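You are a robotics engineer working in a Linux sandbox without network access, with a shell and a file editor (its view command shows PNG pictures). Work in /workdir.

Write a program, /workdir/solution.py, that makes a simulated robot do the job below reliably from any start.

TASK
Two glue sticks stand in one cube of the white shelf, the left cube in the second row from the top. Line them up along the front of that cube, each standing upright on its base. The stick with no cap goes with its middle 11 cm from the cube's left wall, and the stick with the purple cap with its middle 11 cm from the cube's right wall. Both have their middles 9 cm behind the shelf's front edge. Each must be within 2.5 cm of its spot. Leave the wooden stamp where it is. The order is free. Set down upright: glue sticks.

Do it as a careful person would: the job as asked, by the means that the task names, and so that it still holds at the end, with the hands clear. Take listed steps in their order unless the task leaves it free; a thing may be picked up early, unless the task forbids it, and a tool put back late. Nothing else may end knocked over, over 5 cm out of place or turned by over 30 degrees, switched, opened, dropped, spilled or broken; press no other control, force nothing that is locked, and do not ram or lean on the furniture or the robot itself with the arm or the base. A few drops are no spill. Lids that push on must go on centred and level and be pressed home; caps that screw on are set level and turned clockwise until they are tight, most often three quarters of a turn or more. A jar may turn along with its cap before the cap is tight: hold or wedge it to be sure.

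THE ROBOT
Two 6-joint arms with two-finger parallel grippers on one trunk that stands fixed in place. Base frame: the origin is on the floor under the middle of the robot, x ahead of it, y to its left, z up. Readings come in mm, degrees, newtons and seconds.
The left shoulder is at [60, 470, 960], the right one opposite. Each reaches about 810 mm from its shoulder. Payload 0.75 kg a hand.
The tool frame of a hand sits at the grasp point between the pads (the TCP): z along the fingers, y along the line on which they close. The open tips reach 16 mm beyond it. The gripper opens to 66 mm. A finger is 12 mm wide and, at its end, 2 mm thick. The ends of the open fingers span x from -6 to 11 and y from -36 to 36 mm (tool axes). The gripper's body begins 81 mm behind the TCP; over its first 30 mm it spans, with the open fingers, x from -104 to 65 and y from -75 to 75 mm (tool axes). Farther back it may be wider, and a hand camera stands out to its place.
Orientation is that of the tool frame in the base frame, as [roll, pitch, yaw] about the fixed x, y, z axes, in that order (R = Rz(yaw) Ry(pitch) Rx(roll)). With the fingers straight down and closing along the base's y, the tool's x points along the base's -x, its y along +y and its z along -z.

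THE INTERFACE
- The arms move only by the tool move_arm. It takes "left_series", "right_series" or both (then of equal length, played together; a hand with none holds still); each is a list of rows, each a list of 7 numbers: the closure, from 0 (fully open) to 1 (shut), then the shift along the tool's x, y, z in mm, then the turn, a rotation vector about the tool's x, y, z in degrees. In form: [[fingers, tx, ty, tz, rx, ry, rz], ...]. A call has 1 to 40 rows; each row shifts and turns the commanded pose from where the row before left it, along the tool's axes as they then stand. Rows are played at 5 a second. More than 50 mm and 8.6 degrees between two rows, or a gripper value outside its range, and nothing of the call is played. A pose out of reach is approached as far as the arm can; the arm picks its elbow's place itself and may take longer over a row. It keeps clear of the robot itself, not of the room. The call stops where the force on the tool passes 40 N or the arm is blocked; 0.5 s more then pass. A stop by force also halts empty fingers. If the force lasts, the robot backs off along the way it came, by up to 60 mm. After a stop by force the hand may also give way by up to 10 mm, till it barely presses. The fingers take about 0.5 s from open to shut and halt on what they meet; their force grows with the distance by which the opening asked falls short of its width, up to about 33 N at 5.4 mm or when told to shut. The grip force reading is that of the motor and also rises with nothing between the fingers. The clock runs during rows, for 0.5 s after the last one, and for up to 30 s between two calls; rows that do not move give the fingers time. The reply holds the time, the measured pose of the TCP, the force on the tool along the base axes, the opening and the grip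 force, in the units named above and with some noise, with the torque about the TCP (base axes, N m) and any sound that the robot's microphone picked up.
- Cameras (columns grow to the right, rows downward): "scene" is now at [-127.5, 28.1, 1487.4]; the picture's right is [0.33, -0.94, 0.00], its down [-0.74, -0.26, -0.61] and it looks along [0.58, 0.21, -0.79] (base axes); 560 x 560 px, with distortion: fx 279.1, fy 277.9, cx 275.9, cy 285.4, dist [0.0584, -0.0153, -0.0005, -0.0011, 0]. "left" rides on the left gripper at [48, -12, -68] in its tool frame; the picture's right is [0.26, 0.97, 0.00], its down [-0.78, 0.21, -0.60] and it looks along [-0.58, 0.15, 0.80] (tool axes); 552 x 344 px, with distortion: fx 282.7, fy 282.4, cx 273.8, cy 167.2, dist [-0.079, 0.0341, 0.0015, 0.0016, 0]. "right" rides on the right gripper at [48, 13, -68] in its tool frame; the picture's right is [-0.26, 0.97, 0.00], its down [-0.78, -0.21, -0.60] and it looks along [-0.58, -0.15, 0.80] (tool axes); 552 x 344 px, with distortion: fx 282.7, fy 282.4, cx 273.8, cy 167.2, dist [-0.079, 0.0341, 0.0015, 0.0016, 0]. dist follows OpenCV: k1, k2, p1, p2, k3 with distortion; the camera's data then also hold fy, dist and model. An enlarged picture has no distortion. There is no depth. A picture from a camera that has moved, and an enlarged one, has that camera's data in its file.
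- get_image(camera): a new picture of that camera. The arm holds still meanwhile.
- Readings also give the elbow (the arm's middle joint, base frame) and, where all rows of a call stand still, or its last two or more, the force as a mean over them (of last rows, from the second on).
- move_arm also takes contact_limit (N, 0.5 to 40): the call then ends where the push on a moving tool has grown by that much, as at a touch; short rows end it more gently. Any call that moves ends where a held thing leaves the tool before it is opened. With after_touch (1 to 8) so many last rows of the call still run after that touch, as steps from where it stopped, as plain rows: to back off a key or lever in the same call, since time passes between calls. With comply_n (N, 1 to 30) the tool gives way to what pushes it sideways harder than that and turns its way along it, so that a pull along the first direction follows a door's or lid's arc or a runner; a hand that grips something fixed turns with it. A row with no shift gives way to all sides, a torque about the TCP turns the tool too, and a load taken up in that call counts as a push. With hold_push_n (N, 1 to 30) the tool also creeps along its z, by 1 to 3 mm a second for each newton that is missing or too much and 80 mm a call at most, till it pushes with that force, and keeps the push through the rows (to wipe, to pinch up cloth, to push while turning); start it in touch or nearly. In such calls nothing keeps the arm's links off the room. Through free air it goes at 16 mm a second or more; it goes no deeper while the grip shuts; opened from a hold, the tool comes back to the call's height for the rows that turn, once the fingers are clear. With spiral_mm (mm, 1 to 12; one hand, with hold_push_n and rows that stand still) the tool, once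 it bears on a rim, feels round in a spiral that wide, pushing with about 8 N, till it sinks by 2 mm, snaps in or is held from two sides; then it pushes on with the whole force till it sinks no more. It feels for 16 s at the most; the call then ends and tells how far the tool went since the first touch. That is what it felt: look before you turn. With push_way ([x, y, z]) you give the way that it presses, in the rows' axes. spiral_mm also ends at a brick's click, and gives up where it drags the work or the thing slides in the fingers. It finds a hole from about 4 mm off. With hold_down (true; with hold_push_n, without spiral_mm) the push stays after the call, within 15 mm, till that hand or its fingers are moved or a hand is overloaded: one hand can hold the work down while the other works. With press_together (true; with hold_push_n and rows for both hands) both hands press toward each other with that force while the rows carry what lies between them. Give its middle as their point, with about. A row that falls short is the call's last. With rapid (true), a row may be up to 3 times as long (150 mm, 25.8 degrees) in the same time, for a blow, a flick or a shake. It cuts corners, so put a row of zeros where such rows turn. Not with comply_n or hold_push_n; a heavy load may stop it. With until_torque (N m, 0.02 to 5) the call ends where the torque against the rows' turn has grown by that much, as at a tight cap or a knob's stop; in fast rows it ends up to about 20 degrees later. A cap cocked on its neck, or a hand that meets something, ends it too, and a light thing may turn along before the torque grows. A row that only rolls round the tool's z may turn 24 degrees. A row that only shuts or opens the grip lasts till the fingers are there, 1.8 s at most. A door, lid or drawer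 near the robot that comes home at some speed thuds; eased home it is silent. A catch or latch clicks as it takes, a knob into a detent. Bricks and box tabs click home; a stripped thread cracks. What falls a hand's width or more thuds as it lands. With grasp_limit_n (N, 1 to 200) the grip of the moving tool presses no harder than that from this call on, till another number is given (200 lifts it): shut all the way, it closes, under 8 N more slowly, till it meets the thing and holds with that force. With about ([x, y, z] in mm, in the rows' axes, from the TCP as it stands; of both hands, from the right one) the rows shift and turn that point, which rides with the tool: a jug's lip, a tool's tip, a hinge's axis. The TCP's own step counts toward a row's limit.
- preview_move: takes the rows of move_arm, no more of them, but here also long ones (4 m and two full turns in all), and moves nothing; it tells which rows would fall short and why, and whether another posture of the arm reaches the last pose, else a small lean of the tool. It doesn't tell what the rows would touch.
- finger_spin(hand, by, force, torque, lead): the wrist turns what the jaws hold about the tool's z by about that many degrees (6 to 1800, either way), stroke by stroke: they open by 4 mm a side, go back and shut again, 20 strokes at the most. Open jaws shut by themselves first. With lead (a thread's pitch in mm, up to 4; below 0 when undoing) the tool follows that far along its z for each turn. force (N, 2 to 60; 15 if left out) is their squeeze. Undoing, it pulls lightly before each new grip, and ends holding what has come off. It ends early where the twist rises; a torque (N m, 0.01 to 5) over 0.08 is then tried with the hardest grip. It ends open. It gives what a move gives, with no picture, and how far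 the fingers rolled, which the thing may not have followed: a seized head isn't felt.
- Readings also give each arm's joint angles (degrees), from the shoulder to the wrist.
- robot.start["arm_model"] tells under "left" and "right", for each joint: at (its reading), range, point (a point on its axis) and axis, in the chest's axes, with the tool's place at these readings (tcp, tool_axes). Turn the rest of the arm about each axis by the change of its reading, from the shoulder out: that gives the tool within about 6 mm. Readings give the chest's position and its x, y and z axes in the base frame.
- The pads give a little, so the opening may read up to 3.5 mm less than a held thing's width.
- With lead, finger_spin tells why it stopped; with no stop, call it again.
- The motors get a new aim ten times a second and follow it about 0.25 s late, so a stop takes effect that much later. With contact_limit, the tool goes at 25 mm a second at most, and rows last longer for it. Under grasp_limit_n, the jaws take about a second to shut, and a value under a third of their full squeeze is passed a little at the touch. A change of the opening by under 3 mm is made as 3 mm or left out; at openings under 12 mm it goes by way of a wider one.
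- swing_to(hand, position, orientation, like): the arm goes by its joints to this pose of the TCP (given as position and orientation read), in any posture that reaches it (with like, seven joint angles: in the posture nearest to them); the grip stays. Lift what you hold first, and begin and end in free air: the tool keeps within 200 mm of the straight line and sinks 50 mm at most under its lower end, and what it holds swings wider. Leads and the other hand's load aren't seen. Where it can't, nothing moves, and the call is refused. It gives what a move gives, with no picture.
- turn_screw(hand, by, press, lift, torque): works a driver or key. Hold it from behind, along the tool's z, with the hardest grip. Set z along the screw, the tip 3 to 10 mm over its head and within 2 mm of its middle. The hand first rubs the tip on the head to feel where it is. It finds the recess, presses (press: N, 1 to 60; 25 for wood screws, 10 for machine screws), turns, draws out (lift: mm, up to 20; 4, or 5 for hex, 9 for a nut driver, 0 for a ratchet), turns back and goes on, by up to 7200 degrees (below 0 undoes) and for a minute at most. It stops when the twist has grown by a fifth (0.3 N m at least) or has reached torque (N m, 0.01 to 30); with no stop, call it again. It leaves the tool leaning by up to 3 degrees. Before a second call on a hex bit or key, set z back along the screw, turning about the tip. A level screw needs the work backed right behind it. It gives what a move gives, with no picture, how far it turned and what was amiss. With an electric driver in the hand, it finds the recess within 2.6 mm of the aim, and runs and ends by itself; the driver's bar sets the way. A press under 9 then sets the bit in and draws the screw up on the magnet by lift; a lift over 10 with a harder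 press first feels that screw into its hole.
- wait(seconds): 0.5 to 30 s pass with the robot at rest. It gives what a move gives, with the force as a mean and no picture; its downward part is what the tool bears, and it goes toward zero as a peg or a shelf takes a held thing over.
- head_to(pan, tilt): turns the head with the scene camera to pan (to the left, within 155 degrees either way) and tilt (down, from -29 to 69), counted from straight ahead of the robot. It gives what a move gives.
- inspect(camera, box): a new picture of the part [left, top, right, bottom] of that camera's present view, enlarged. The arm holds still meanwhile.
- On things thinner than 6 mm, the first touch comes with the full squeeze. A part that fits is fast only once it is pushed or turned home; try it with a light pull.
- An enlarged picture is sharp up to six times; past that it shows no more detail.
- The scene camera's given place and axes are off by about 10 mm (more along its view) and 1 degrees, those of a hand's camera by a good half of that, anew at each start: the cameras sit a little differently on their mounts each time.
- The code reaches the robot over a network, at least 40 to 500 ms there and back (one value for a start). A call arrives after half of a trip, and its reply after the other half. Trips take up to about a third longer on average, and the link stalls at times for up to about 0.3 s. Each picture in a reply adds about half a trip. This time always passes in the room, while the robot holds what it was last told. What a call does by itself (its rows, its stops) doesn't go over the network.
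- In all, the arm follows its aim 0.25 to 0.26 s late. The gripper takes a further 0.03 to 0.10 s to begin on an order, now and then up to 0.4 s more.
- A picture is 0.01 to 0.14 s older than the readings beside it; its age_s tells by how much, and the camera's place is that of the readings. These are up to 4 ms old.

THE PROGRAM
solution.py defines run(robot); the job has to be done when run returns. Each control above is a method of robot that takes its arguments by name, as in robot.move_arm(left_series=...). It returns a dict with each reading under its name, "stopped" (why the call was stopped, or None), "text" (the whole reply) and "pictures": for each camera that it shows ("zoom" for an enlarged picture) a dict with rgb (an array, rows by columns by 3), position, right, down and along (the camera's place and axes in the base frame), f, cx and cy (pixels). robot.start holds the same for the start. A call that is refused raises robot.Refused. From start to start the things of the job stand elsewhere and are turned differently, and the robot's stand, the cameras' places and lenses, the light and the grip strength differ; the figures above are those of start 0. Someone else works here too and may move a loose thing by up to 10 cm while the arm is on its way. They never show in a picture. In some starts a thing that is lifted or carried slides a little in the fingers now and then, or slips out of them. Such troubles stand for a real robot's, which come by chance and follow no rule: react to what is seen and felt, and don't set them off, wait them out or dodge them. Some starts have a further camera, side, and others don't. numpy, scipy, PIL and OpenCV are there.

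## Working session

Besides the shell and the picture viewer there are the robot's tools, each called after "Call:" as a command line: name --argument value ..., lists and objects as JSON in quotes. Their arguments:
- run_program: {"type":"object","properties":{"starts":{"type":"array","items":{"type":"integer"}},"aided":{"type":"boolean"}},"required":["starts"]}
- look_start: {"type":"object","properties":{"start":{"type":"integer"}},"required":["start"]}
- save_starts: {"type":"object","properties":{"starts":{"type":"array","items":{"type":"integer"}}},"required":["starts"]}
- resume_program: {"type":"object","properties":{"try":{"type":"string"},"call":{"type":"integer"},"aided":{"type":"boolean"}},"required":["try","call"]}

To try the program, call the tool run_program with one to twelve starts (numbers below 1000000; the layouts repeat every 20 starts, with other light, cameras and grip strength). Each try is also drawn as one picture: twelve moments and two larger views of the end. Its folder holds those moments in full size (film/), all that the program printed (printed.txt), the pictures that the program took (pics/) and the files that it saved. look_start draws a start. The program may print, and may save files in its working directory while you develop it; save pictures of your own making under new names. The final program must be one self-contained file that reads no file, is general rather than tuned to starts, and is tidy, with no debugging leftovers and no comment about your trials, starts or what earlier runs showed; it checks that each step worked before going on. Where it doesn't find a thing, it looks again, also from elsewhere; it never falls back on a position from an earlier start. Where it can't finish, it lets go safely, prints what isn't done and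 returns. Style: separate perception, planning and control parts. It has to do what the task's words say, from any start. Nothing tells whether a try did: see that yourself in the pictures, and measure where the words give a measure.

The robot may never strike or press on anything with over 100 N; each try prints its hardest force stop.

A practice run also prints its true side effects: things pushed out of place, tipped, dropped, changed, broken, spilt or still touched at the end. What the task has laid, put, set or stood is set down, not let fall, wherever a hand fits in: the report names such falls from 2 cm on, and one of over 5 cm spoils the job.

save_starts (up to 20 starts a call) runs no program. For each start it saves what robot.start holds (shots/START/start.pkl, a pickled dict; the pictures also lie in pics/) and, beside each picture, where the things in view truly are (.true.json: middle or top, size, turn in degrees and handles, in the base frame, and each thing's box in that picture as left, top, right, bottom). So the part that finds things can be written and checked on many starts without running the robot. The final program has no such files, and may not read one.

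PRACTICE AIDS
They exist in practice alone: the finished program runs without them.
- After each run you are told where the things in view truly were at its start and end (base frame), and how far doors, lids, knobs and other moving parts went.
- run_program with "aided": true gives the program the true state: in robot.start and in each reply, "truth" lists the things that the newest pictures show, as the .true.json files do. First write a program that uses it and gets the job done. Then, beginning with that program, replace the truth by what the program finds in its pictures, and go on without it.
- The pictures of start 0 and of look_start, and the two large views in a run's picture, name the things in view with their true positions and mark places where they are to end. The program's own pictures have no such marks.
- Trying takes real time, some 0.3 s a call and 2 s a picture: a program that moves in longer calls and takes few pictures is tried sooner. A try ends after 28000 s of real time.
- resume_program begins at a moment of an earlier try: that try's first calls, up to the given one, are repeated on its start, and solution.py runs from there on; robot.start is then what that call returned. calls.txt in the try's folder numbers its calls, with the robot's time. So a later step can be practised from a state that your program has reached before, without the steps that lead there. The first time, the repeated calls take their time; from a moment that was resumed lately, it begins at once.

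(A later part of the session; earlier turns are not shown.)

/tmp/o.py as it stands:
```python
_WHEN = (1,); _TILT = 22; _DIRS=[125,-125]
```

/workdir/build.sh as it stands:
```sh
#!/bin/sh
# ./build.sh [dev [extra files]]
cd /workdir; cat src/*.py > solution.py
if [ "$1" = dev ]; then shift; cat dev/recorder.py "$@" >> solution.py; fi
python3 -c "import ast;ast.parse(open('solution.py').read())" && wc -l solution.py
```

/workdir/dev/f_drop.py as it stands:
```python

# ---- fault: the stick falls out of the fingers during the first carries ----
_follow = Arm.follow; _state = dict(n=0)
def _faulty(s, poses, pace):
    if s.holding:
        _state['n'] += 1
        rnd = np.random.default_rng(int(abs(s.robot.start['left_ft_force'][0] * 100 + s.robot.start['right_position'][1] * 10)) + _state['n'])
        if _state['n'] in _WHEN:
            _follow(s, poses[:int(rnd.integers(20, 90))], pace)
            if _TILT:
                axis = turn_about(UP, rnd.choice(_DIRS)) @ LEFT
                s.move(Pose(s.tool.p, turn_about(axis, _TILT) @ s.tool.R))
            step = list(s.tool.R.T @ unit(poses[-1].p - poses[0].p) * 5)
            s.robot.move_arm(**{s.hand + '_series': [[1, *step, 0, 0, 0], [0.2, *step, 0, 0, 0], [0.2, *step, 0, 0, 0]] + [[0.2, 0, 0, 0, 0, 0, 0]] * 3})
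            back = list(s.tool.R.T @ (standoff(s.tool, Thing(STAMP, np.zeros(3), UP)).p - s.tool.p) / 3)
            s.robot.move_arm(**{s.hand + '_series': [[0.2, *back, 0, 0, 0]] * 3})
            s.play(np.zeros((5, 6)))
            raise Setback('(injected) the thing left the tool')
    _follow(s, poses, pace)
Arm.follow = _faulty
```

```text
truly, at the start (base frame, mm): glue stick middle [487.0, 123.0, 784.0], turned 142.0 degrees; second left craft shelf cube top [489.0, -23.0, 743.0], turned -90.0 degrees; glue stick middle [489.0, -164.0, 784.0], turned -90.0 degrees; glue cap middle [489.0, -164.0, 813.0], turned -90.0 degrees; glue stick knob middle [489.0, -164.0, 747.0], turned to -0.0 degrees (shut 0.0, open 1800.0); food box middle [389.0, -378.0, 1126.0], turned -90.0 degrees; tall glass middle [417.0, 42.0, 1170.0], turned -84.0 degrees; construction paper middle [404.0, -370.0, 743.0], its own corners [[322.0, -260.0, 743.0], [334.0, -488.0, 743.0], [486.0, -481.0, 743.0], [474.0, -252.0, 743.0]], 100% lying open; construction paper middle [411.0, -375.0, 743.0], its own corners [[343.0, -255.0, 743.0], [327.0, -484.0, 743.0], [479.0, -495.0, 743.0], [495.0, -266.0, 743.0]], 100% lying open; construction paper middle [418.0, -380.0, 744.0], its own corners [[340.0, -267.0, 744.0], [344.0, -496.0, 744.0], [496.0, -493.0, 744.0], [492.0, -264.0, 744.0]], 100% lying open; lid middle [389.0, -378.0, 1155.0], turned -90.0 degrees; construction paper middle [425.0, -385.0, 744.0], its own corners [[364.0, -262.0, 744.0], [335.0, -490.0, 744.0], [486.0, -508.0, 744.0], [514.0, -280.0, 744.0]], 100% lying open; glue middle [487.0, 123.0, 811.0], slid to 8.0 (shut 0.0, open 20.0); art brush middle [425.0, 22.0, 1222.0], turned -67.0 degrees; star stamp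 middle [589.0, -64.0, 756.0], turned -90.0 degrees; art brush middle [435.0, 30.0, 1222.0], turned -35.0 degrees
truly, at the end (base frame, mm): glue stick middle [387.0, 39.0, 784.0], turned 122.0 degrees; second left craft shelf cube top [489.0, -23.0, 743.0], turned -90.0 degrees; glue stick middle [387.0, -81.0, 784.0], turned -89.0 degrees; food box middle [389.0, -378.0, 1126.0], turned -90.0 degrees; lid middle [389.0, -378.0, 1155.0], turned -90.0 degrees; glue cap middle [387.0, -81.0, 813.0], turned -89.0 degrees; construction paper middle [404.0, -370.0, 743.0], its own corners [[322.0, -260.0, 743.0], [334.0, -488.0, 743.0], [486.0, -481.0, 743.0], [474.0, -252.0, 743.0]], 100% lying open; construction paper middle [411.0, -375.0, 743.0], its own corners [[343.0, -255.0, 743.0], [327.0, -484.0, 743.0], [479.0, -495.0, 743.0], [495.0, -266.0, 743.0]], 100% lying open; construction paper middle [418.0, -380.0, 744.0], its own corners [[340.0, -267.0, 744.0], [344.0, -496.0, 744.0], [496.0, -493.0, 744.0], [492.0, -264.0, 744.0]], 100% lying open; glue middle [387.0, 39.0, 811.0], slid to 8.0 (shut 0.0, open 20.0); construction paper middle [425.0, -385.0, 744.0], its own corners [[364.0, -262.0, 744.0], [335.0, -490.0, 744.0], [486.0, -508.0, 744.0], [514.0, -280.0, 744.0]], 100% lying open; tall glass middle [417.0, 42.0, 1170.0], turned -84.0 degrees; glue stick knob middle [387.0, -81.0, 747.0], turned to -0.0 degrees (shut 0.0, open 1800.0); glue stick knob middle [387.0, 39.0, 747.0], turned to 720.0 degrees (shut 0.0, open 1800.0); art brush middle [430.0, 57.0, 1220.0], turned 11.0 degrees; ball of yarn middle [546.0, -377.0, 1135.0], turned -89.0 degrees
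truly, parts that move: glue stick knob turns from 0 (shut) to 1800 (open) degrees: -0 at the start, -0 to -0 on the way, -0 at the end; glue slides from 0 (shut) to 20 (open) mm: 8 at the start, 8 to 8 on the way, 8 at the end; glue stick knob turns from 0 (shut) to 1800 (open) degrees: -0 at the start, -0 to -0 on the way, -0 at the end; glue stick knob turns from 0 (shut) to 1800 (open) degrees: 720 at the start, 720 to 720 on the way, 720 at the end; glue stick knob turns from 0 (shut) to 1800 (open) degrees: 0 at the start, 0 to 0 on the way, 0 at the end; glue stick knob turns from 0 (shut) to 1800 (open) degrees: 0 at the start, 0 to 0 on the way, 0 at the end; glue stick knob turns from 0 (shut) to 1800 (open) degrees: -0 at the start, -0 to -0 on the way, -0 at the end; glue stick knob turns from 0 (shut) to 1800 (open) degrees: -0 at the start, -0 to -0 on the way, -0 at the end
Both glue sticks stand on their spots.

start 85: the program ran to its end; ended at 150 s after 108 calls; force stops 0; side effects: none; picture: runs/022_start85/film.png
truly, at the start (base frame, mm): glue stick middle [677.0, -172.0, 784.0], turned -167.0 degrees; second left craft shelf cube top [639.0, -173.0, 743.0], turned -90.0 degrees; glue stick middle [639.0, -298.0, 784.0], turned -90.0 degrees; food box middle [539.0, -528.0, 1126.0], turned -90.0 degrees; tall glass middle [567.0, -108.0, 1170.0], turned -84.0 degrees; lid middle [539.0, -528.0, 1155.0], turned -90.0 degrees; glue cap middle [639.0, -298.0, 813.0], turned -90.0 degrees; construction paper middle [554.0, -520.0, 743.0], its own corners [[472.0, -410.0, 743.0], [484.0, -638.0, 743.0], [636.0, -631.0, 743.0], [624.0, -402.0, 743.0]], 100% lying open; construction paper middle [561.0, -525.0, 743.0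], its own corners [[493.0, -405.0, 743.0], [477.0, -634.0, 743.0], [629.0, -645.0, 743.0], [645.0, -416.0, 743.0]], 100% lying open; glue stick knob middle [639.0, -298.0, 747.0], turned to -0.0 degrees (shut 0.0, open 1800.0); art brush middle [575.0, -128.0, 1222.0], turned -67.0 degrees; construction paper middle [568.0, -530.0, 744.0], its own corners [[490.0, -417.0, 744.0], [494.0, -646.0, 744.0], [646.0, -643.0, 744.0], [642.0, -414.0, 744.0]], 100% lying open; art brush middle [580.0, -93.0, 1220.0], turned 11.0 degrees; glue middle [677.0, -172.0, 811.0], slid to 8.0 (shut 0.0, open 20.0); art brush middle [585.0, -120.0, 1222.0], turned -35.0 degrees; construction paper middle [575.0, -535.0, 744.0], its own corners [[514.0, -412.0, 744.0], [485.0, -640.0, 744.0], [636.0, -658.0, 744.0], [664.0, -430.0, 744.0]], 100% lying open
truly, at the end (base frame, mm): glue stick middle [537.0, -113.0, 784.0], turned -166.0 degrees; second left craft shelf cube top [639.0, -173.0, 743.0], turned -90.0 degrees; glue stick middle [536.0, -231.0, 784.0], turned -70.0 degrees; glue cap middle [536.0, -231.0, 813.0], turned -70.0 degrees
truly, parts that move: glue stick knob turns from 0 (shut) to 1800 (open) degrees: -0 at the start, -0 to 720 on the way, 0 at the end; glue slides from 0 (shut) to 20 (open) mm: 8 at the start, 8 to 8 on the way, 8 at the end; glue stick knob turns from 0 (shut) to 1800 (open) degrees: -0 at the start, -0 to -0 on the way, -0 at the end; glue stick knob turns from 0 (shut) to 1800 (open) degrees: 720 at the start, 720 to 720 on the way, 720 at the end; glue stick knob turns from 0 (shut) to 1800 (open) degrees: 720 at the start, 720 to 720 on the way, 720 at the end; glue stick knob turns from 0 (shut) to 1800 (open) degrees: 720 at the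 start, 720 to 720 on the way, 720 at the end; glue stick knob turns from 0 (shut) to 1800 (open) degrees: 720 at the start, 720 to 720 on the way, 720 at the end; glue stick knob turns from 0 (shut) to 1800 (open) degrees: 720 at the start, 720 to 720 on the way, 720 at the end
Both glue sticks stand on their spots.

start 86: the program ran to its end; ended at 154 s after 106 calls; force stops 0; side effects: none; picture: runs/022_start86/film.png
truly, at the start (base frame, mm): glue stick middle [368.0, 104.0, 784.0], turned 177.0 degrees; second left craft shelf cube top [539.0, -23.0, 743.0], turned -90.0 degrees; glue stick middle [357.0, -123.0, 784.0], turned -90.0 degrees; glue cap middle [357.0, -123.0, 813.0], turned -90.0 degrees; tall glass middle [467.0, 42.0, 1170.0], turned -84.0 degrees; glue stick knob middle [357.0, -123.0, 747.0], turned to -0.0 degrees (shut 0.0, open 1800.0); glue middle [368.0, 104.0, 811.0], slid to 8.0 (shut 0.0, open 20.0); art brush middle [475.0, 22.0, 1222.0], turned -67.0 degrees; art brush middle [480.0, 57.0, 1220.0], turned 11.0 degrees; art brush middle [489.0, 47.0, 1222.0], turned 13.0 degrees; star stamp middle [457.0, -23.0, 756.0], turned -90.0 degrees; food box middle [439.0, -378.0, 1126.0], turned -90.0 degrees; lid middle [439.0, -378.0, 1155.0], turned -90.0 degrees; glue stick knob middle [368.0, 104.0, 747.0], turned to 720.0 degrees (shut 0.0, open 1800.0); construction paper middle [454.0, -370.0, 743.0], its own corners [[372.0, -260.0, 743.0], [384.0, -488.0, 743.0], [536.0, -481.0, 743.0], [524.0, -252.0, 743.0]], 100% lying open; construction paper middle [461.0, -375.0, 743.0], its own corners [[393.0, -255.0, 743.0], [377.0, -484.0, 743.0], [529.0, -495.0, 743.0], [545.0, -266.0, 743.0]],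 100% lying open
truly, at the end (base frame, mm): glue stick middle [436.0, 40.0, 784.0], turned 147.0 degrees; second left craft shelf cube top [539.0, -23.0, 743.0], turned -90.0 degrees; glue stick middle [436.0, -77.0, 784.0], turned -90.0 degrees; food box middle [439.0, -378.0, 1126.0], turned -90.0 degrees; lid middle [439.0, -378.0, 1155.0], turned -90.0 degrees; glue cap middle [436.0, -77.0, 813.0], turned -90.0 degrees; construction paper middle [454.0, -370.0, 743.0], its own corners [[372.0, -260.0, 743.0], [384.0, -488.0, 743.0], [536.0, -481.0, 743.0], [524.0, -252.0, 743.0]], 100% lying open; glue middle [436.0, 40.0, 811.0], slid to 8.0 (shut 0.0, open 20.0); construction paper middle [461.0, -375.0, 743.0], its own corners [[393.0, -255.0, 743.0], [377.0, -484.0, 743.0], [529.0, -495.0, 743.0], [545.0, -266.0, 743.0]], 100% lying open; glue stick knob middle [436.0, -77.0, 747.0], turned to -0.0 degrees (shut 0.0, open 1800.0); construction paper middle [468.0, -380.0, 744.0], its own corners [[390.0, -267.0, 744.0], [394.0, -496.0, 744.0], [546.0, -493.0, 744.0], [542.0, -264.0, 744.0]], 100% lying open; construction paper middle [475.0, -385.0, 744.0], its own corners [[414.0, -262.0, 744.0], [385.0, -490.0, 744.0], [536.0, -508.0, 744.0], [564.0, -280.0, 744.0]], 100% lying open; tall glass middle [467.0, 42.0, 1170.0], turned -84.0 degrees
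truly, parts that move: glue stick knob turns from 0 (shut) to 1800 (open) degrees: -0 at the start, -0 to -0 on the way, -0 at the end; glue slides from 0 (shut) to 20 (open) mm: 8 at the start, 8 to 8 on the way, 8 at the end; glue stick knob turns from 0 (shut) to 1800 (open) degrees: 720 at the start, 720 to 720 on the way, 720 at the end; glue stick knob turns from 0 (shut) to 1800 (open) degrees: 720 at the start, 720 to 720 on the way, 720 at the end; glue stick knob turns from 0 (shut) to 1800 (open) degrees: 720 at the start, 720 to 720 on the way, 720 at the end; glue stick knob turns from 0 (shut) to 1800 (open) degrees: 720 at the start, 720 to 720 on the way, 720 at the end; glue stick knob turns from 0 (shut) to 1800 (open) degrees: 720 at the start, 720 to 720 on the way, 720 at the end; glue stick knob turns from 0 (shut) to 1800 (open) degrees: 720 at the start, 720 to 720 on the way, 720 at the end
Both glue sticks stand on their spots.

start 87: the program ran to its end; ended at 143 s after 102 calls; force stops 0; side effects: none; picture: runs/022_start87/film.png
truly, at the start (base frame, mm): glue stick middle [465.0, 62.0, 784.0], turned 157.0 degrees; second left craft shelf cube top [539.0, -73.0, 743.0], turned -90.0 degrees; glue stick middle [504.0, -173.0, 784.0], turned -90.0 degrees; tall glass middle [467.0, -8.0, 1170.0], turned -84.0 degrees; glue cap middle [504.0, -173.0, 813.0], turned -90.0 degrees; art brush middle [475.0, -28.0, 1222.0], turned -67.0 degrees; art brush middle [485.0, -20.0, 1222.0], turned -35.0 degrees; art brush middle [480.0, 7.0, 1220.0], turned 11.0 degrees; art brush middle [489.0, -3.0, 1222.0], turned 13.0 degrees; food box middle [439.0, -428.0, 1126.0], turned -90.0 degrees; glue stick knob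 middle [504.0, -173.0, 747.0], turned to -0.0 degrees (shut 0.0, open 1800.0); lid middle [439.0, -428.0, 1155.0], turned -90.0 degrees; glue middle [465.0, 62.0, 811.0], slid to 8.0 (shut 0.0, open 20.0); glue stick knob middle [465.0, 62.0, 747.0], turned to 720.0 degrees (shut 0.0, open 1800.0); star stamp middle [604.0, -73.0, 756.0], turned -90.0 degrees; construction paper middle [454.0, -420.0, 743.0], its own corners [[372.0, -310.0, 743.0], [384.0, -538.0, 743.0], [536.0, -531.0, 743.0], [524.0, -302.0, 743.0]], 100% lying open
truly, at the end (base frame, mm): glue stick middle [437.0, -10.0, 784.0], turned 136.0 degrees; second left craft shelf cube top [539.0, -73.0, 743.0], turned -90.0 degrees; glue stick middle [438.0, -128.0, 784.0], turned -90.0 degrees; food box middle [439.0, -428.0, 1126.0], turned -90.0 degrees; glue cap middle [438.0, -128.0, 813.0], turned -90.0 degrees; lid middle [439.0, -428.0, 1155.0], turned -90.0 degrees; glue stick knob middle [438.0, -128.0, 747.0], turned to 0.0 degrees (shut 0.0, open 1800.0); glue middle [437.0, -10.0, 811.0], slid to 8.0 (shut 0.0, open 20.0); construction paper middle [454.0, -420.0, 743.0], its own corners [[372.0, -310.0, 743.0], [384.0, -538.0, 743.0], [536.0, -531.0, 743.0], [524.0, -302.0, 743.0]], 100% lying open; tall glass middle [467.0, -8.0, 1170.0], turned -84.0 degrees; construction paper middle [461.0, -425.0, 743.0], its own corners [[393.0, -305.0, 743.0], [377.0, -534.0, 743.0], [529.0, -545.0, 743.0], [545.0, -316.0, 743.0]], 100% lying open
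truly, parts that move: glue stick knob turns from 0 (shut) to 1800 (open) degrees: -0 at the start, -0 to -0 on the way, -0 at the end; glue slides from 0 (shut) to 20 (open) mm: 8 at the start, 8 to 8 on the way, 8 at the end; glue stick knob turns from 0 (shut) to 1800 (open) degrees: 720 at the start, 720 to 720 on the way, 720 at the end; glue stick knob turns from 0 (shut) to 1800 (open) degrees: -0 at the start, -0 to 720.1 on the way, 0 at the end; glue stick knob turns from 0 (shut) to 1800 (open) degrees: 0 at the start, 0 to 0 on the way, 0 at the end; glue stick knob turns from 0 (shut) to 1800 (open) degrees: 720.1 at the start, 720.1 to 720.1 on the way, 720.1 at the end
Both glue sticks stand on their spots.

start 88: the program ran to its end; ended at 187 s after 106 calls; force stops 0; side effects: none; picture: runs/022_start88/film.png
truly, at the start (base frame, mm): glue stick middle [421.0, 172.0, 784.0], turned -103.0 degrees; glue stick middle [539.0, -29.0, 784.0], turned -90.0 degrees; glue middle [421.0, 172.0, 811.0], slid to 8.0 (shut 0.0, open 20.0); tall glass middle [467.0, 92.0, 1170.0], turned -84.0 degrees; glue cap middle [539.0, -29.0, 813.0], turned -90.0 degrees; glue stick knob middle [421.0, 172.0, 747.0], turned to 720.0 degrees (shut 0.0, open 1800.0); glue stick knob middle [539.0, -29.0, 747.0], turned to -0.0 degrees (shut 0.0, open 1800.0); art brush middle [480.0, 107.0, 1220.0], turned 11.0 degrees; art brush middle [489.0, 97.0, 1222.0], turned 13.0 degrees; art brush middle [485.0, 80.0, 1222.0], turned -35.0 degrees; art brush middle [475.0, 73.0, 1222.0], turned -67.0 degrees; construction paper middle [454.0, -320.0, 743.0], its own corners [[372.0, -210.0, 743.0], [384.0, -438.0, 743.0], [536.0, -431.0, 743.0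], [524.0, -202.0, 743.0]], 100% lying open; construction paper middle [461.0, -325.0, 743.0], its own corners [[393.0, -205.0, 743.0], [377.0, -434.0, 743.0], [529.0, -444.0, 743.0], [545.0, -216.0, 743.0]], 100% lying open; construction paper middle [468.0, -330.0, 744.0], its own corners [[390.0, -217.0, 744.0], [394.0, -446.0, 744.0], [546.0, -443.0, 744.0], [542.0, -214.0, 744.0]], 100% lying open; construction paper middle [475.0, -335.0, 744.0], its own corners [[414.0, -212.0, 744.0], [385.0, -440.0, 744.0], [536.0, -458.0, 744.0], [564.0, -230.0, 744.0]], 100% lying open; food box middle [439.0, -327.0, 1126.0], turned -90.0 degrees
truly, at the end (base frame, mm): glue stick middle [441.0, 85.0, 784.0], turned -134.0 degrees; second left craft shelf cube top [539.0, 28.0, 743.0], turned -90.0 degrees; glue stick middle [441.0, -33.0, 784.0], turned -92.0 degrees; food box middle [439.0, -327.0, 1126.0], turned -90.0 degrees; lid middle [439.0, -327.0, 1155.0], turned -90.0 degrees; glue middle [441.0, 85.0, 811.0], slid to 8.0 (shut 0.0, open 20.0); tall glass middle [467.0, 92.0, 1170.0], turned -84.0 degrees; construction paper middle [454.0, -320.0, 743.0], its own corners [[372.0, -210.0, 743.0], [384.0, -438.0, 743.0], [536.0, -431.0, 743.0], [524.0, -202.0, 743.0]], 100% lying open; construction paper middle [461.0, -325.0, 743.0], its own corners [[393.0, -205.0, 743.0], [377.0, -434.0, 743.0], [529.0, -444.0, 743.0], [545.0, -216.0, 743.0]], 100% lying open; construction paper middle [468.0, -330.0, 744.0], its own corners [[390.0, -217.0, 744.0], [394.0, -446.0, 744.0], [546.0, -443.0, 744.0], [542.0, -214.0, 744.0]], 100% lying open; construction paper middle [475.0, -335.0, 744.0], its own corners [[414.0, -212.0, 744.0], [385.0, -440.0, 744.0], [536.0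, -458.0, 744.0], [564.0, -230.0, 744.0]], 100% lying open; glue stick knob middle [441.0, 85.0, 747.0], turned to 720.8 degrees (shut 0.0, open 1800.0); glue cap middle [441.0, -33.0, 813.0], turned -92.0 degrees; art brush middle [480.0, 107.0, 1220.0], turned 11.0 degrees
truly, parts that move: glue slides from 0 (shut) to 20 (open) mm: 8 at the start, 8 to 8 on the way, 8 at the end; glue stick knob turns from 0 (shut) to 1800 (open) degrees: 720 at the start, 720 to 720 on the way, 720 at the end; glue stick knob turns from 0 (shut) to 1800 (open) degrees: -0 at the start, -0 to -0 on the way, -0 at the end; glue stick knob turns from 0 (shut) to 1800 (open) degrees: 720 at the start, 720 to 720.8 on the way, 720.8 at the end; glue stick knob turns from 0 (shut) to 1800 (open) degrees: 0 at the start, 0 to 0 on the way, 0 at the end; glue stick knob turns from 0 (shut) to 1800 (open) degrees: 0 at the start, 0 to 0 on the way, 0 at the end; glue stick knob turns from 0 (shut) to 1800 (open) degrees: 0 at the start, 0 to 0 on the way, 0 at the end; glue stick knob turns from 0 (shut) to 1800 (open) degrees: 0 at the start, 0 to 0 on the way, 0 at the end
Both glue sticks stand on their spots.

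start 89: the program ran to its end; ended at 184 s after 103 calls; force stops 0; side effects: none; picture: runs/022_start89/film.png
truly, at the start (base frame, mm): glue stick middle [372.0, 39.0, 784.0], turned -17.0 degrees; second left craft shelf cube top [539.0, -73.0, 743.0], turned -90.0 degrees; glue stick middle [505.0, -173.0, 784.0], turned -90.0 degrees; glue middle [372.0, 39.0, 811.0], slid to 8.0 (shut 0.0, open 20.0); glue cap middle [505.0, -173.0, 813.0], turned -90.0 degrees; glue stick knob middle [372.0, 39.0, 747.0], turned to 720.0 degrees (shut 0.0, open 1800.0); glue stick knob middle [505.0, -173.0, 747.0], turned to -0.0 degrees (shut 0.0, open 1800.0); tall glass middle [467.0, -8.0, 1170.0], turned -84.0 degrees; food box middle [439.0, -428.0, 1126.0], turned -90.0 degrees; art brush middle [475.0, -28.0, 1222.0], turned -67.0 degrees; art brush middle [485.0, -20.0, 1222.0], turned -35.0 degrees; construction paper middle [454.0, -420.0, 743.0], its own corners [[372.0, -310.0, 743.0], [384.0, -538.0, 743.0], [536.0, -531.0, 743.0], [524.0, -302.0, 743.0]], 100% lying open; art brush middle [480.0, 7.0, 1220.0], turned 11.0 degrees; lid middle [439.0, -428.0, 1155.0], turned -90.0 degrees; art brush middle [489.0, -3.0, 1222.0], turned 13.0 degrees; construction paper middle [461.0, -425.0, 743.0], its own corners [[393.0, -305.0, 743.0], [377.0, -534.0, 743.0], [529.0, -545.0, 743.0], [545.0, -316.0, 743.0]], 100% lying open
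truly, at the end (base frame, mm): glue stick middle [440.0, -13.0, 784.0], turned -27.0 degrees; second left craft shelf cube top [539.0, -73.0, 743.0], turned -90.0 degrees; glue stick middle [440.0, -132.0, 784.0], turned -92.0 degrees; food box middle [439.0, -428.0, 1126.0], turned -90.0 degrees; glue cap middle [440.0, -132.0, 813.0], turned -92.0 degrees; lid middle [439.0, -428.0, 1155.0], turned -90.0 degrees; glue stick knob middle [440.0, -132.0, 747.0], turned to 0.0 degrees (shut 0.0, open 1800.0); construction paper middle [454.0, -420.0, 743.0], its own corners [[372.0, -310.0, 743.0], [384.0, -538.0, 743.0], [536.0, -531.0, 743.0], [524.0, -302.0, 743.0]], 100% lying open; glue middle [440.0, -13.0, 811.0], slid to 8.0 (shut 0.0, open 20.0); construction paper middle [461.0, -425.0, 743.0], its own corners [[393.0, -305.0, 743.0], [377.0, -534.0, 743.0], [529.0, -545.0, 743.0], [545.0, -316.0, 743.0]], 100% lying open; construction paper middle [468.0, -430.0, 744.0], its own corners [[390.0, -317.0, 744.0], [394.0, -546.0, 744.0], [546.0, -543.0, 744.0], [542.0, -314.0, 744.0]], 100% lying open
truly, parts that move: glue slides from 0 (shut) to 20 (open) mm: 8 at the start, 8 to 8 on the way, 8 at the end; glue stick knob turns from 0 (shut) to 1800 (open) degrees: 720 at the start, 720 to 720 on the way, 720 at the end; glue stick knob turns from 0 (shut) to 1800 (open) degrees: -0 at the start, -0 to -0 on the way, -0 at the end; glue stick knob turns from 0 (shut) to 1800 (open) degrees: 720 at the start, 0 to 720 on the way, 0 at the end; glue stick knob turns from 0 (shut) to 1800 (open) degrees: 0 at the start, 0 to 0 on the way, 0 at the end; glue stick knob turns from 0 (shut) to 1800 (open) degrees: 0 at the start, 0 to 0 on the way, 0 at the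 end; glue stick knob turns from 0 (shut) to 1800 (open) degrees: 0 at the start, 0 to 0 on the way, 0 at the end; glue stick knob turns from 0 (shut) to 1800 (open) degrees: 0 at the start, 0 to 0 on the way, 0 at the end
Both glue sticks stand on their spots.

start 90: the program ran to its end; ended at 209 s after 111 calls; force stops 0; side effects: none; picture: runs/022_start90/film.png
truly, at the start (base frame, mm): glue stick middle [591.0, 1.0, 784.0], turned -63.0 degrees; second left craft shelf cube top [539.0, -123.0, 743.0], turned -90.0 degrees; glue stick middle [489.0, -223.0, 784.0], turned -90.0 degrees; tall glass middle [467.0, -58.0, 1170.0], turned -84.0 degrees; glue cap middle [489.0, -223.0, 813.0], turned -90.0 degrees; art brush middle [475.0, -78.0, 1222.0], turned -67.0 degrees; art brush middle [485.0, -70.0, 1222.0], turned -35.0 degrees; art brush middle [480.0, -43.0, 1220.0], turned 11.0 degrees; art brush middle [489.0, -53.0, 1222.0], turned 13.0 degrees; food box middle [439.0, -478.0, 1126.0], turned -90.0 degrees; glue stick knob middle [489.0, -223.0, 747.0], turned to -0.0 degrees (shut 0.0, open 1800.0); lid middle [439.0, -478.0, 1155.0], turned -90.0 degrees; star stamp middle [589.0, -123.0, 756.0], turned -90.0 degrees; glue middle [591.0, 1.0, 811.0], slid to 8.0 (shut 0.0, open 20.0); ball of yarn middle [595.0, -477.0, 1135.0], turned -89.0 degrees; construction paper middle [454.0, -470.0, 743.0], its own corners [[372.0, -360.0, 743.0], [384.0, -588.0, 743.0], [536.0, -581.0, 743.0], [524.0, -352.0, 743.0]], 100% lying open
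truly, at the end (base frame, mm): glue stick middle [437.0, -63.0, 784.0], turned -93.0 degrees; second left craft shelf cube top [539.0, -123.0, 743.0], turned -90.0 degrees; glue stick middle [439.0, -185.0, 784.0], turned -97.0 degrees; glue cap middle [439.0, -185.0, 813.0], turned -97.0 degrees; food box middle [439.0, -478.0, 1126.0], turned -90.0 degrees; glue stick knob middle [439.0, -185.0, 747.0], turned to 0.0 degrees (shut 0.0, open 1800.0); lid middle [439.0, -478.0, 1155.0], turned -90.0 degrees; glue middle [437.0, -63.0, 811.0], slid to 8.0 (shut 0.0, open 20.0); tall glass middle [467.0, -58.0, 1170.0], turned -84.0 degrees; glue stick knob middle [437.0, -63.0, 747.0], turned to 719.9 degrees (shut 0.0, open 1800.0)
truly, parts that move: glue stick knob turns from 0 (shut) to 1800 (open) degrees: -0 at the start, -0 to -0 on the way, 0 at the end; glue slides from 0 (shut) to 20 (open) mm: 8 at the start, 8 to 8 on the way, 8 at the end; glue stick knob turns from 0 (shut) to 1800 (open) degrees: -0 at the start, -0 to -0 on the way, -0 at the end; glue stick knob turns from 0 (shut) to 1800 (open) degrees: 720 at the start, 720 to 720 on the way, 720 at the end; glue stick knob turns from 0 (shut) to 1800 (open) degrees: -0 at the start, -0 to -0 on the way, -0 at the end; glue stick knob turns from 0 (shut) to 1800 (open) degrees: -0 at the start, -0 to -0 on the way, -0 at the end; glue stick knob turns from 0 (shut) to 1800 (open) degrees: -0 at the start, -0 to -0 on the way, -0 at the end; glue stick knob turns from 0 (shut) to 1800 (open) degrees: -0 at the start, -0 to -0 on the way, -0 at the end
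Both glue sticks stand on their spots.

start 91: the program ran to its end; ended at 153 s after 109 calls; force stops 0; side effects: none; picture: runs/022_start91/film.png
truly, at the start (base frame, mm): glue stick middle [621.0, 120.0, 784.0], turned 72.0 degrees; second left craft shelf cube top [539.0, 128.0, 743.0], turned -90.0 degrees; glue stick middle [576.0, 27.0, 784.0], turned -90.0 degrees; tall glass middle [467.0, 192.0, 1170.0], turned -84.0 degrees; construction paper middle [475.0, -235.0, 744.0], its own corners [[414.0, -112.0, 744.0], [385.0, -340.0, 744.0], [536.0, -358.0, 744.0], [564.0, -130.0, 744.0]], 100% lying open; construction paper middle [468.0, -230.0, 744.0], its own corners [[390.0, -117.0, 744.0], [394.0, -346.0, 744.0], [546.0, -343.0, 744.0], [542.0, -114.0, 744.0]], 100% lying open; construction paper middle [461.0, -225.0, 743.0], its own corners [[393.0, -105.0, 743.0], [377.0, -334.0, 743.0], [529.0, -344.0, 743.0], [545.0, -116.0, 743.0]], 100% lying open; construction paper middle [454.0, -220.0, 743.0], its own corners [[372.0, -110.0, 743.0], [384.0, -338.0, 743.0], [536.0, -331.0, 743.0], [524.0, -102.0, 743.0]], 100% lying open; food box middle [439.0, -227.0, 1126.0], turned -90.0 degrees; lid middle [439.0, -227.0, 1155.0], turned -90.0 degrees; glue cap middle [576.0, 27.0, 813.0], turned -90.0 degrees; glue middle [621.0, 120.0, 811.0], slid to 8.0 (shut 0.0, open 20.0); glue stick knob middle [576.0, 27.0, 747.0], turned to -0.0 degrees (shut 0.0, open 1800.0)
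truly, at the end (base frame, mm): glue stick middle [443.0, 183.0, 784.0], turned 92.0 degrees; second left craft shelf cube top [539.0, 128.0, 743.0], turned -90.0 degrees; glue stick middle [441.0, 65.0, 784.0], turned -80.0 degrees; food box middle [439.0, -227.0, 1126.0], turned -90.0 degrees; lid middle [439.0, -227.0, 1155.0], turned -90.0 degrees; glue middle [443.0, 183.0, 811.0], slid to 8.0 (shut 0.0, open 20.0); tall glass middle [467.0, 192.0, 1170.0], turned -84.0 degrees; glue stick knob middle [443.0, 183.0, 747.0], turned to 720.0 degrees (shut 0.0, open 1800.0); glue cap middle [441.0, 65.0, 813.0], turned -80.0 degrees; construction paper middle [454.0, -220.0, 743.0], its own corners [[372.0, -110.0, 743.0], [384.0, -338.0, 743.0], [536.0, -331.0, 743.0], [524.0, -102.0, 743.0]], 100% lying open; construction paper middle [461.0, -225.0, 743.0], its own corners [[393.0, -105.0, 743.0], [377.0, -334.0, 743.0], [529.0, -344.0, 743.0], [545.0, -116.0, 743.0]], 100% lying open; construction paper middle [468.0, -230.0, 744.0], its own corners [[390.0, -117.0, 744.0], [394.0, -346.0, 744.0], [546.0, -343.0, 744.0], [542.0, -114.0, 744.0]], 100% lying open; construction paper middle [475.0, -235.0, 744.0], its own corners [[414.0, -112.0, 744.0], [385.0, -340.0, 744.0], [536.0, -358.0, 744.0], [564.0, -130.0, 744.0]], 100% lying open; glue stick knob middle [441.0, 65.0, 747.0], turned to 0.1 degrees (shut 0.0, open 1800.0)
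truly, parts that move: glue slides from 0 (shut) to 20 (open) mm: 8 at the start, 8 to 8 on the way, 8 at the end; glue stick knob turns from 0 (shut) to 1800 (open) degrees: -0 at the start, -0 to 0.1 on the way, 0.1 at the end; glue stick knob turns from 0 (shut) to 1800 (open) degrees: -0 at the start, -0 to -0 on the way, -0 at the end; glue stick knob turns from 0 (shut) to 1800 (open) degrees: 720 at the start, 720 to 720 on the way, 720 at the end; glue stick knob turns from 0 (shut) to 1800 (open) degrees: 0 at the start, 0 to 0 on the way, 0 at the end; glue stick knob turns from 0 (shut) to 1800 (open) degrees: -0 at the start, -0 to -0 on the way, -0 at the end; glue stick knob turns from 0 (shut) to 1800 (open) degrees: -0 at the start, -0 to -0 on the way, -0 at the end; glue stick knob turns from 0 (shut) to 1800 (open) degrees: -0 at the start, -0 to -0 on the way, -0 at the end
Both glue sticks stand on their spots.

start 93: the program ran to its end; ended at 146 s after 103 calls; force stops 0; side effects: none; picture: runs/022_start93/film.png
truly, at the start (base frame, mm): glue stick middle [424.0, 159.0, 784.0], turned -141.0 degrees; second left craft shelf cube top [539.0, 27.0, 743.0], turned -90.0 degrees; glue stick middle [539.0, -25.0, 784.0], turned -90.0 degrees; glue cap middle [539.0, -25.0, 813.0], turned -90.0 degrees; glue middle [424.0, 159.0, 811.0], slid to 8.0 (shut 0.0, open 20.0); glue stick knob middle [539.0, -25.0, 747.0], turned to -0.0 degrees (shut 0.0, open 1800.0); glue stick knob middle [424.0, 159.0, 747.0], turned to 720.0 degrees (shut 0.0, open 1800.0); construction paper middle [454.0, -320.0, 743.0], its own corners [[372.0, -210.0, 743.0], [384.0, -438.0, 743.0], [536.0, -431.0, 743.0], [524.0, -202.0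, 743.0]], 100% lying open; construction paper middle [461.0, -325.0, 743.0], its own corners [[393.0, -205.0, 743.0], [377.0, -434.0, 743.0], [529.0, -445.0, 743.0], [545.0, -216.0, 743.0]], 100% lying open; construction paper middle [468.0, -330.0, 744.0], its own corners [[390.0, -217.0, 744.0], [394.0, -446.0, 744.0], [546.0, -443.0, 744.0], [542.0, -214.0, 744.0]], 100% lying open; construction paper middle [475.0, -335.0, 744.0], its own corners [[414.0, -212.0, 744.0], [385.0, -440.0, 744.0], [536.0, -458.0, 744.0], [564.0, -230.0, 744.0]], 100% lying open; tall glass middle [467.0, 92.0, 1170.0], turned -84.0 degrees; food box middle [439.0, -328.0, 1126.0], turned -90.0 degrees; lid middle [439.0, -328.0, 1155.0], turned -90.0 degrees; art brush middle [475.0, 72.0, 1222.0], turned -67.0 degrees; star stamp middle [639.0, 75.0, 756.0], turned -90.0 degrees
truly, at the end (base frame, mm): glue stick middle [439.0, 83.0, 784.0], turned -174.0 degrees; second left craft shelf cube top [539.0, 27.0, 743.0], turned -90.0 degrees; glue stick middle [437.0, -34.0, 784.0], turned -90.0 degrees; food box middle [439.0, -328.0, 1126.0], turned -90.0 degrees; lid middle [439.0, -328.0, 1155.0], turned -90.0 degrees; glue middle [439.0, 83.0, 811.0], slid to 8.0 (shut 0.0, open 20.0); construction paper middle [454.0, -320.0, 743.0], its own corners [[372.0, -210.0, 743.0], [384.0, -438.0, 743.0], [536.0, -431.0, 743.0], [524.0, -202.0, 743.0]], 100% lying open; construction paper middle [461.0, -325.0, 743.0], its own corners [[393.0, -205.0, 743.0], [377.0, -434.0, 743.0], [529.0, -445.0, 743.0], [545.0, -216.0, 743.0]], 100% lying open; tall glass middle [467.0, 92.0, 1170.0], turned -84.0 degrees; construction paper middle [468.0, -330.0, 744.0], its own corners [[390.0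, -217.0, 744.0], [394.0, -446.0, 744.0], [546.0, -443.0, 744.0], [542.0, -214.0, 744.0]], 100% lying open; construction paper middle [475.0, -335.0, 744.0], its own corners [[414.0, -212.0, 744.0], [385.0, -440.0, 744.0], [536.0, -458.0, 744.0], [564.0, -230.0, 744.0]], 100% lying open; glue cap middle [437.0, -34.0, 813.0], turned -90.0 degrees; glue stick knob middle [439.0, 83.0, 747.0], turned to 720.0 degrees (shut 0.0, open 1800.0)
truly, parts that move: glue slides from 0 (shut) to 20 (open) mm: 8 at the start, 8 to 8 on the way, 8 at the end; glue stick knob turns from 0 (shut) to 1800 (open) degrees: -0 at the start, -0 to -0 on the way, -0 at the end; glue stick knob turns from 0 (shut) to 1800 (open) degrees: 720 at the start, 720 to 720 on the way, 720 at the end; glue stick knob turns from 0 (shut) to 1800 (open) degrees: 720 at the start, 720 to 720 on the way, 720 at the end; glue stick knob turns from 0 (shut) to 1800 (open) degrees: -0 at the start, -0 to -0 on the way, -0 at the end; glue stick knob turns from 0 (shut) to 1800 (open) degrees: -0 at the start, -0 to -0 on the way, -0 at the end; glue stick knob turns from 0 (shut) to 1800 (open) degrees: -0 at the start, -0 to -0 on the way, -0 at the end; glue stick knob turns from 0 (shut) to 1800 (open) degrees: -0 at the start, -0 to -0 on the way, -0 at the end
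Both glue sticks stand on their spots.
```

```bash
cd /workdir && cp solution.py keep/final_v6.py && ./build.sh dev dev/f_drop.py /tmp/o.py
```

```text
1418 solution.py
```

Call:
run_program --starts '[60,62,67]' --aided true

```text
start 60: the program ran to its end; ended at 330 s after 189 calls; force stops 0; side effects: none; picture: runs/023_start60/film.png
truly, at the start (base frame, mm): glue stick middle [556.0, 104.0, 784.0], turned -10.0 degrees; second left craft shelf cube top [539.0, 128.0, 743.0], turned -90.0 degrees; glue stick middle [583.0, 27.0, 784.0], turned -90.0 degrees; tall glass middle [467.0, 192.0, 1170.0], turned -84.0 degrees; glue middle [556.0, 104.0, 811.0], slid to 8.0 (shut 0.0, open 20.0); glue stick knob middle [556.0, 104.0, 747.0], turned to 720.0 degrees (shut 0.0, open 1800.0); construction paper middle [475.0, -235.0, 744.0], its own corners [[414.0, -112.0, 744.0], [385.0, -340.0, 744.0], [536.0, -358.0, 744.0], [564.0, -130.0, 744.0]], 100% lying open; construction paper middle [468.0, -230.0, 744.0], its own corners [[390.0, -117.0, 744.0], [394.0, -346.0, 744.0], [546.0, -343.0, 744.0], [542.0, -114.0, 744.0]], 100% lying open; construction paper middle [461.0, -225.0, 743.0], its own corners [[393.0, -105.0, 743.0], [377.0, -334.0, 743.0], [529.0, -344.0, 743.0], [545.0, -116.0, 743.0]], 100% lying open; construction paper middle [454.0, -220.0, 743.0], its own corners [[372.0, -110.0, 743.0], [384.0, -338.0, 743.0], [536.0, -331.0, 743.0], [524.0, -102.0, 743.0]], 100% lying open; glue cap middle [583.0, 27.0, 813.0], turned -90.0 degrees; food box middle [439.0, -227.0, 1126.0], turned -90.0 degrees; art brush middle [475.0, 173.0, 1222.0], turned -67.0 degrees; art brush middle [480.0, 207.0, 1220.0], turned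 11.0 degrees; art brush middle [485.0, 180.0, 1222.0], turned -35.0 degrees; art brush middle [489.0, 197.0, 1222.0], turned 13.0 degrees
truly, at the end (base frame, mm): glue stick middle [439.0, 186.0, 784.0], turned 128.0 degrees; second left craft shelf cube top [539.0, 128.0, 743.0], turned -90.0 degrees; glue stick middle [440.0, 69.0, 784.0], turned -72.0 degrees; food box middle [439.0, -227.0, 1126.0], turned -90.0 degrees; lid middle [439.0, -227.0, 1155.0], turned -90.0 degrees; glue middle [439.0, 186.0, 811.0], slid to 8.0 (shut 0.0, open 20.0); tall glass middle [467.0, 192.0, 1170.0], turned -84.0 degrees; glue stick knob middle [439.0, 186.0, 747.0], turned to 720.6 degrees (shut 0.0, open 1800.0); glue cap middle [440.0, 69.0, 813.0], turned -72.0 degrees; construction paper middle [454.0, -220.0, 743.0], its own corners [[372.0, -110.0, 743.0], [384.0, -338.0, 743.0], [536.0, -331.0, 743.0], [524.0, -102.0, 743.0]], 100% lying open; construction paper middle [461.0, -225.0, 743.0], its own corners [[393.0, -105.0, 743.0], [377.0, -334.0, 743.0], [529.0, -344.0, 743.0], [545.0, -116.0, 743.0]], 100% lying open; art brush middle [480.0, 207.0, 1220.0], turned 11.0 degrees; art brush middle [475.0, 173.0, 1222.0], turned -67.0 degrees; construction paper middle [468.0, -230.0, 744.0], its own corners [[390.0, -117.0, 744.0], [394.0, -346.0, 744.0], [546.0, -343.0, 744.0], [542.0, -114.0, 744.0]], 100% lying open; art brush middle [489.0, 197.0, 1222.0], turned 13.0 degrees; construction paper middle [475.0, -235.0, 744.0], its own corners [[414.0, -112.0, 744.0], [385.0, -340.0, 744.0], [536.0, -358.0, 744.0], [564.0, -130.0, 744.0]], 100% lying open
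truly, parts that move: glue slides from 0 (shut) to 20 (open) mm: 8 at the start, 8 to 8 on the way, 8 at the end; glue stick knob turns from 0 (shut) to 1800 (open) degrees: 720 at the start, 720 to 720.6 on the way, 720.6 at the end; glue stick knob turns from 0 (shut) to 1800 (open) degrees: 720 at the start, 720 to 720 on the way, 720 at the end; glue stick knob turns from 0 (shut) to 1800 (open) degrees: -0 at the start, -0 to -0 on the way, -0 at the end; glue stick knob turns from 0 (shut) to 1800 (open) degrees: 720 at the start, 720 to 720 on the way, 720 at the end; glue stick knob turns from 0 (shut) to 1800 (open) degrees: 720 at the start, 720 to 720 on the way, 720 at the end; glue stick knob turns from 0 (shut) to 1800 (open) degrees: 720 at the start, 720 to 720 on the way, 720 at the end; glue stick knob turns from 0 (shut) to 1800 (open) degrees: 720 at the start, 720 to 720 on the way, 720 at the end
Looking again: (injected) the thing left the tool.
Looking again: the glue stick with no cap is not where it was.
Both glue sticks stand on their spots.
calls 189 cpu 63

start 62: the program ran to its end; ended at 294 s after 178 calls; force stops 0; side effects: none; picture: runs/023_start62/film.png
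truly, at the start (base frame, mm): glue stick middle [462.0, -57.0, 784.0], turned -165.0 degrees; second left craft shelf cube top [489.0, -73.0, 743.0], turned -90.0 degrees; glue stick middle [450.0, -173.0, 784.0], turned -90.0 degrees; tall glass middle [417.0, -8.0, 1170.0], turned -84.0 degrees; glue cap middle [450.0, -173.0, 813.0], turned -90.0 degrees; art brush middle [425.0, -28.0, 1222.0], turned -67.0 degrees; glue middle [462.0, -57.0, 811.0], slid to 8.0 (shut 0.0, open 20.0); art brush middle [430.0, 7.0, 1220.0], turned 11.0 degrees; art brush middle [439.0, -3.0, 1222.0], turned 13.0 degrees; food box middle [389.0, -428.0, 1126.0], turned -90.0 degrees; lid middle [389.0, -428.0, 1155.0], turned -90.0 degrees; glue stick knob middle [450.0, -173.0, 747.0], turned to -0.0 degrees (shut 0.0, open 1800.0); glue stick knob middle [462.0, -57.0, 747.0], turned to 720.0 degrees (shut 0.0, open 1800.0); star stamp middle [550.0, -73.0, 756.0], turned -90.0 degrees; ball of yarn middle [545.0, -427.0, 1135.0], turned -89.0 degrees; construction paper middle [404.0, -420.0, 743.0], its own corners [[322.0, -310.0, 743.0], [334.0, -538.0, 743.0], [486.0, -531.0, 743.0], [474.0, -302.0, 743.0]], 100% lying open
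truly, at the end (base frame, mm): glue stick middle [392.0, -14.0, 784.0], turned 100.0 degrees; second left craft shelf cube top [489.0, -73.0, 743.0], turned -90.0 degrees; glue stick middle [391.0, -133.0, 784.0], turned -80.0 degrees; food box middle [389.0, -428.0, 1126.0], turned -90.0 degrees; lid middle [389.0, -428.0, 1155.0], turned -90.0 degrees; glue cap middle [391.0, -133.0, 813.0], turned -80.0 degrees; glue stick knob middle [391.0, -133.0, 747.0], turned to -0.0 degrees (shut 0.0, open 1800.0); construction paper middle [404.0, -420.0, 743.0], its own corners [[322.0, -310.0, 743.0], [334.0, -538.0, 743.0], [486.0, -531.0, 743.0], [474.0, -302.0, 743.0]], 100% lying open; construction paper middle [411.0, -425.0, 743.0], its own corners [[343.0, -305.0, 743.0], [327.0, -534.0, 743.0], [479.0, -545.0, 743.0], [495.0, -316.0, 743.0]], 100% lying open; glue middle [392.0, -14.0, 811.0], slid to 8.0 (shut 0.0, open 20.0); construction paper middle [418.0, -430.0, 744.0], its own corners [[340.0, -317.0, 744.0], [344.0, -546.0, 744.0], [496.0, -543.0, 744.0], [492.0, -314.0, 744.0]], 100% lying open; construction paper middle [425.0, -435.0, 744.0], its own corners [[364.0, -312.0, 744.0], [335.0, -540.0, 744.0], [486.0, -558.0, 744.0], [514.0, -330.0, 744.0]], 100% lying open; tall glass middle [417.0, -8.0, 1170.0], turned -84.0 degrees; glue stick knob middle [392.0, -14.0, 747.0], turned to 719.9 degrees (shut 0.0, open 1800.0); art brush middle [425.0, -28.0, 1222.0], turned -67.0 degrees; ball of yarn middle [545.0, -427.0, 1135.0], turned -89.0 degrees
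truly, parts that move: glue slides from 0 (shut) to 20 (open) mm: 8 at the start, 8 to 8 on the way, 8 at the end; glue stick knob turns from 0 (shut) to 1800 (open) degrees: -0 at the start, -0 to -0 on the way, -0 at the end; glue stick knob turns from 0 (shut) to 1800 (open) degrees: 720 at the start, 720 to 720 on the way, 720 at the end; glue stick knob turns from 0 (shut) to 1800 (open) degrees: -0 at the start, -0 to -0 on the way, -0 at the end; glue stick knob turns from 0 (shut) to 1800 (open) degrees: 720 at the start, 720 to 720 on the way, 720 at the end; glue stick knob turns from 0 (shut) to 1800 (open) degrees: 720 at the start, 720 to 720 on the way, 720 at the end; glue stick knob turns from 0 (shut) to 1800 (open) degrees: 720 at the start, 720 to 720 on the way, 720 at the end; glue stick knob turns from 0 (shut) to 1800 (open) degrees: 720 at the start, 720 to 720 on the way, 720 at the end
Looking again: (injected) the thing left the tool.
Looking again: the glue stick with no cap is not where it was.
Both glue sticks stand on their spots.
calls 178 cpu 65

start 67: the program ran to its end; ended at 254 s after 155 calls; force stops 0; side effects: none; picture: runs/023_start67/film.png
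truly, at the start (base frame, mm): glue stick middle [465.0, 62.0, 784.0], turned 157.0 degrees; second left craft shelf cube top [539.0, -73.0, 743.0], turned -90.0 degrees; glue stick middle [504.0, -173.0, 784.0], turned -90.0 degrees; tall glass middle [467.0, -8.0, 1170.0], turned -84.0 degrees; glue cap middle [504.0, -173.0, 813.0], turned -90.0 degrees; art brush middle [475.0, -28.0, 1222.0], turned -67.0 degrees; food box middle [439.0, -428.0, 1126.0], turned -90.0 degrees; art brush middle [485.0, -20.0, 1222.0], turned -35.0 degrees; art brush middle [480.0, 7.0, 1220.0], turned 11.0 degrees; art brush middle [489.0, -3.0, 1222.0], turned 13.0 degrees; lid middle [439.0, -428.0, 1155.0], turned -90.0 degrees; glue stick knob middle [504.0, -173.0, 747.0], turned to -0.0 degrees (shut 0.0, open 1800.0); glue middle [465.0, 62.0, 811.0], slid to 8.0 (shut 0.0, open 20.0); glue stick knob middle [465.0, 62.0, 747.0], turned to 720.0 degrees (shut 0.0, open 1800.0); ball of yarn middle [595.0, -427.0, 1135.0], turned -89.0 degrees; construction paper middle [454.0, -420.0, 743.0], its own corners [[372.0, -310.0, 743.0], [384.0, -538.0, 743.0], [536.0, -531.0, 743.0], [524.0, -302.0, 743.0]], 100% lying open
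truly, at the end (base frame, mm): glue stick middle [437.0, -13.0, 784.0], turned 126.0 degrees; second left craft shelf cube top [539.0, -73.0, 743.0], turned -90.0 degrees; glue stick middle [439.0, -131.0, 784.0], turned -25.0 degrees; food box middle [439.0, -428.0, 1126.0], turned -90.0 degrees; glue cap middle [439.0, -131.0, 813.0], turned -25.0 degrees; lid middle [439.0, -428.0, 1155.0], turned -90.0 degrees; glue stick knob middle [439.0, -131.0, 747.0], turned to -0.0 degrees (shut 0.0, open 1800.0); glue middle [437.0, -13.0, 811.0], slid to 8.0 (shut 0.0, open 20.0); construction paper middle [454.0, -420.0, 743.0], its own corners [[372.0, -310.0, 743.0], [384.0, -538.0, 743.0], [536.0, -531.0, 743.0], [524.0, -302.0, 743.0]], 100% lying open; construction paper middle [461.0, -425.0, 743.0], its own corners [[393.0, -305.0, 743.0], [377.0, -534.0, 743.0], [529.0, -545.0, 743.0], [545.0, -316.0, 743.0]], 100% lying open; tall glass middle [467.0, -8.0, 1170.0], turned -84.0 degrees; construction paper middle [468.0, -430.0, 744.0], its own corners [[390.0, -317.0, 744.0], [394.0, -546.0, 744.0], [546.0, -543.0, 744.0], [542.0, -314.0, 744.0]], 100% lying open
truly, parts that move: glue stick knob turns from 0 (shut) to 1800 (open) degrees: -0 at the start, -0 to -0 on the way, -0 at the end; glue slides from 0 (shut) to 20 (open) mm: 8 at the start, 8 to 8 on the way, 8 at the end; glue stick knob turns from 0 (shut) to 1800 (open) degrees: 720 at the start, 720 to 720 on the way, 720 at the end; glue stick knob turns from 0 (shut) to 1800 (open) degrees: -0 at the start, -0 to 720 on the way, -0 at the end; glue stick knob turns from 0 (shut) to 1800 (open) degrees: 0 at the start, 0 to 0 on the way, 0 at the end; glue stick knob turns from 0 (shut) to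 1800 (open) degrees: -0 at the start, -0 to -0 on the way, -0 at the end; glue stick knob turns from 0 (shut) to 1800 (open) degrees: -0 at the start, -0 to -0 on the way, -0 at the end; glue stick knob turns from 0 (shut) to 1800 (open) degrees: -0 at the start, -0 to -0 on the way, -0 at the end
Looking again: (injected) the thing left the tool.
Both glue sticks stand on their spots.
calls 155 cpu 48
```

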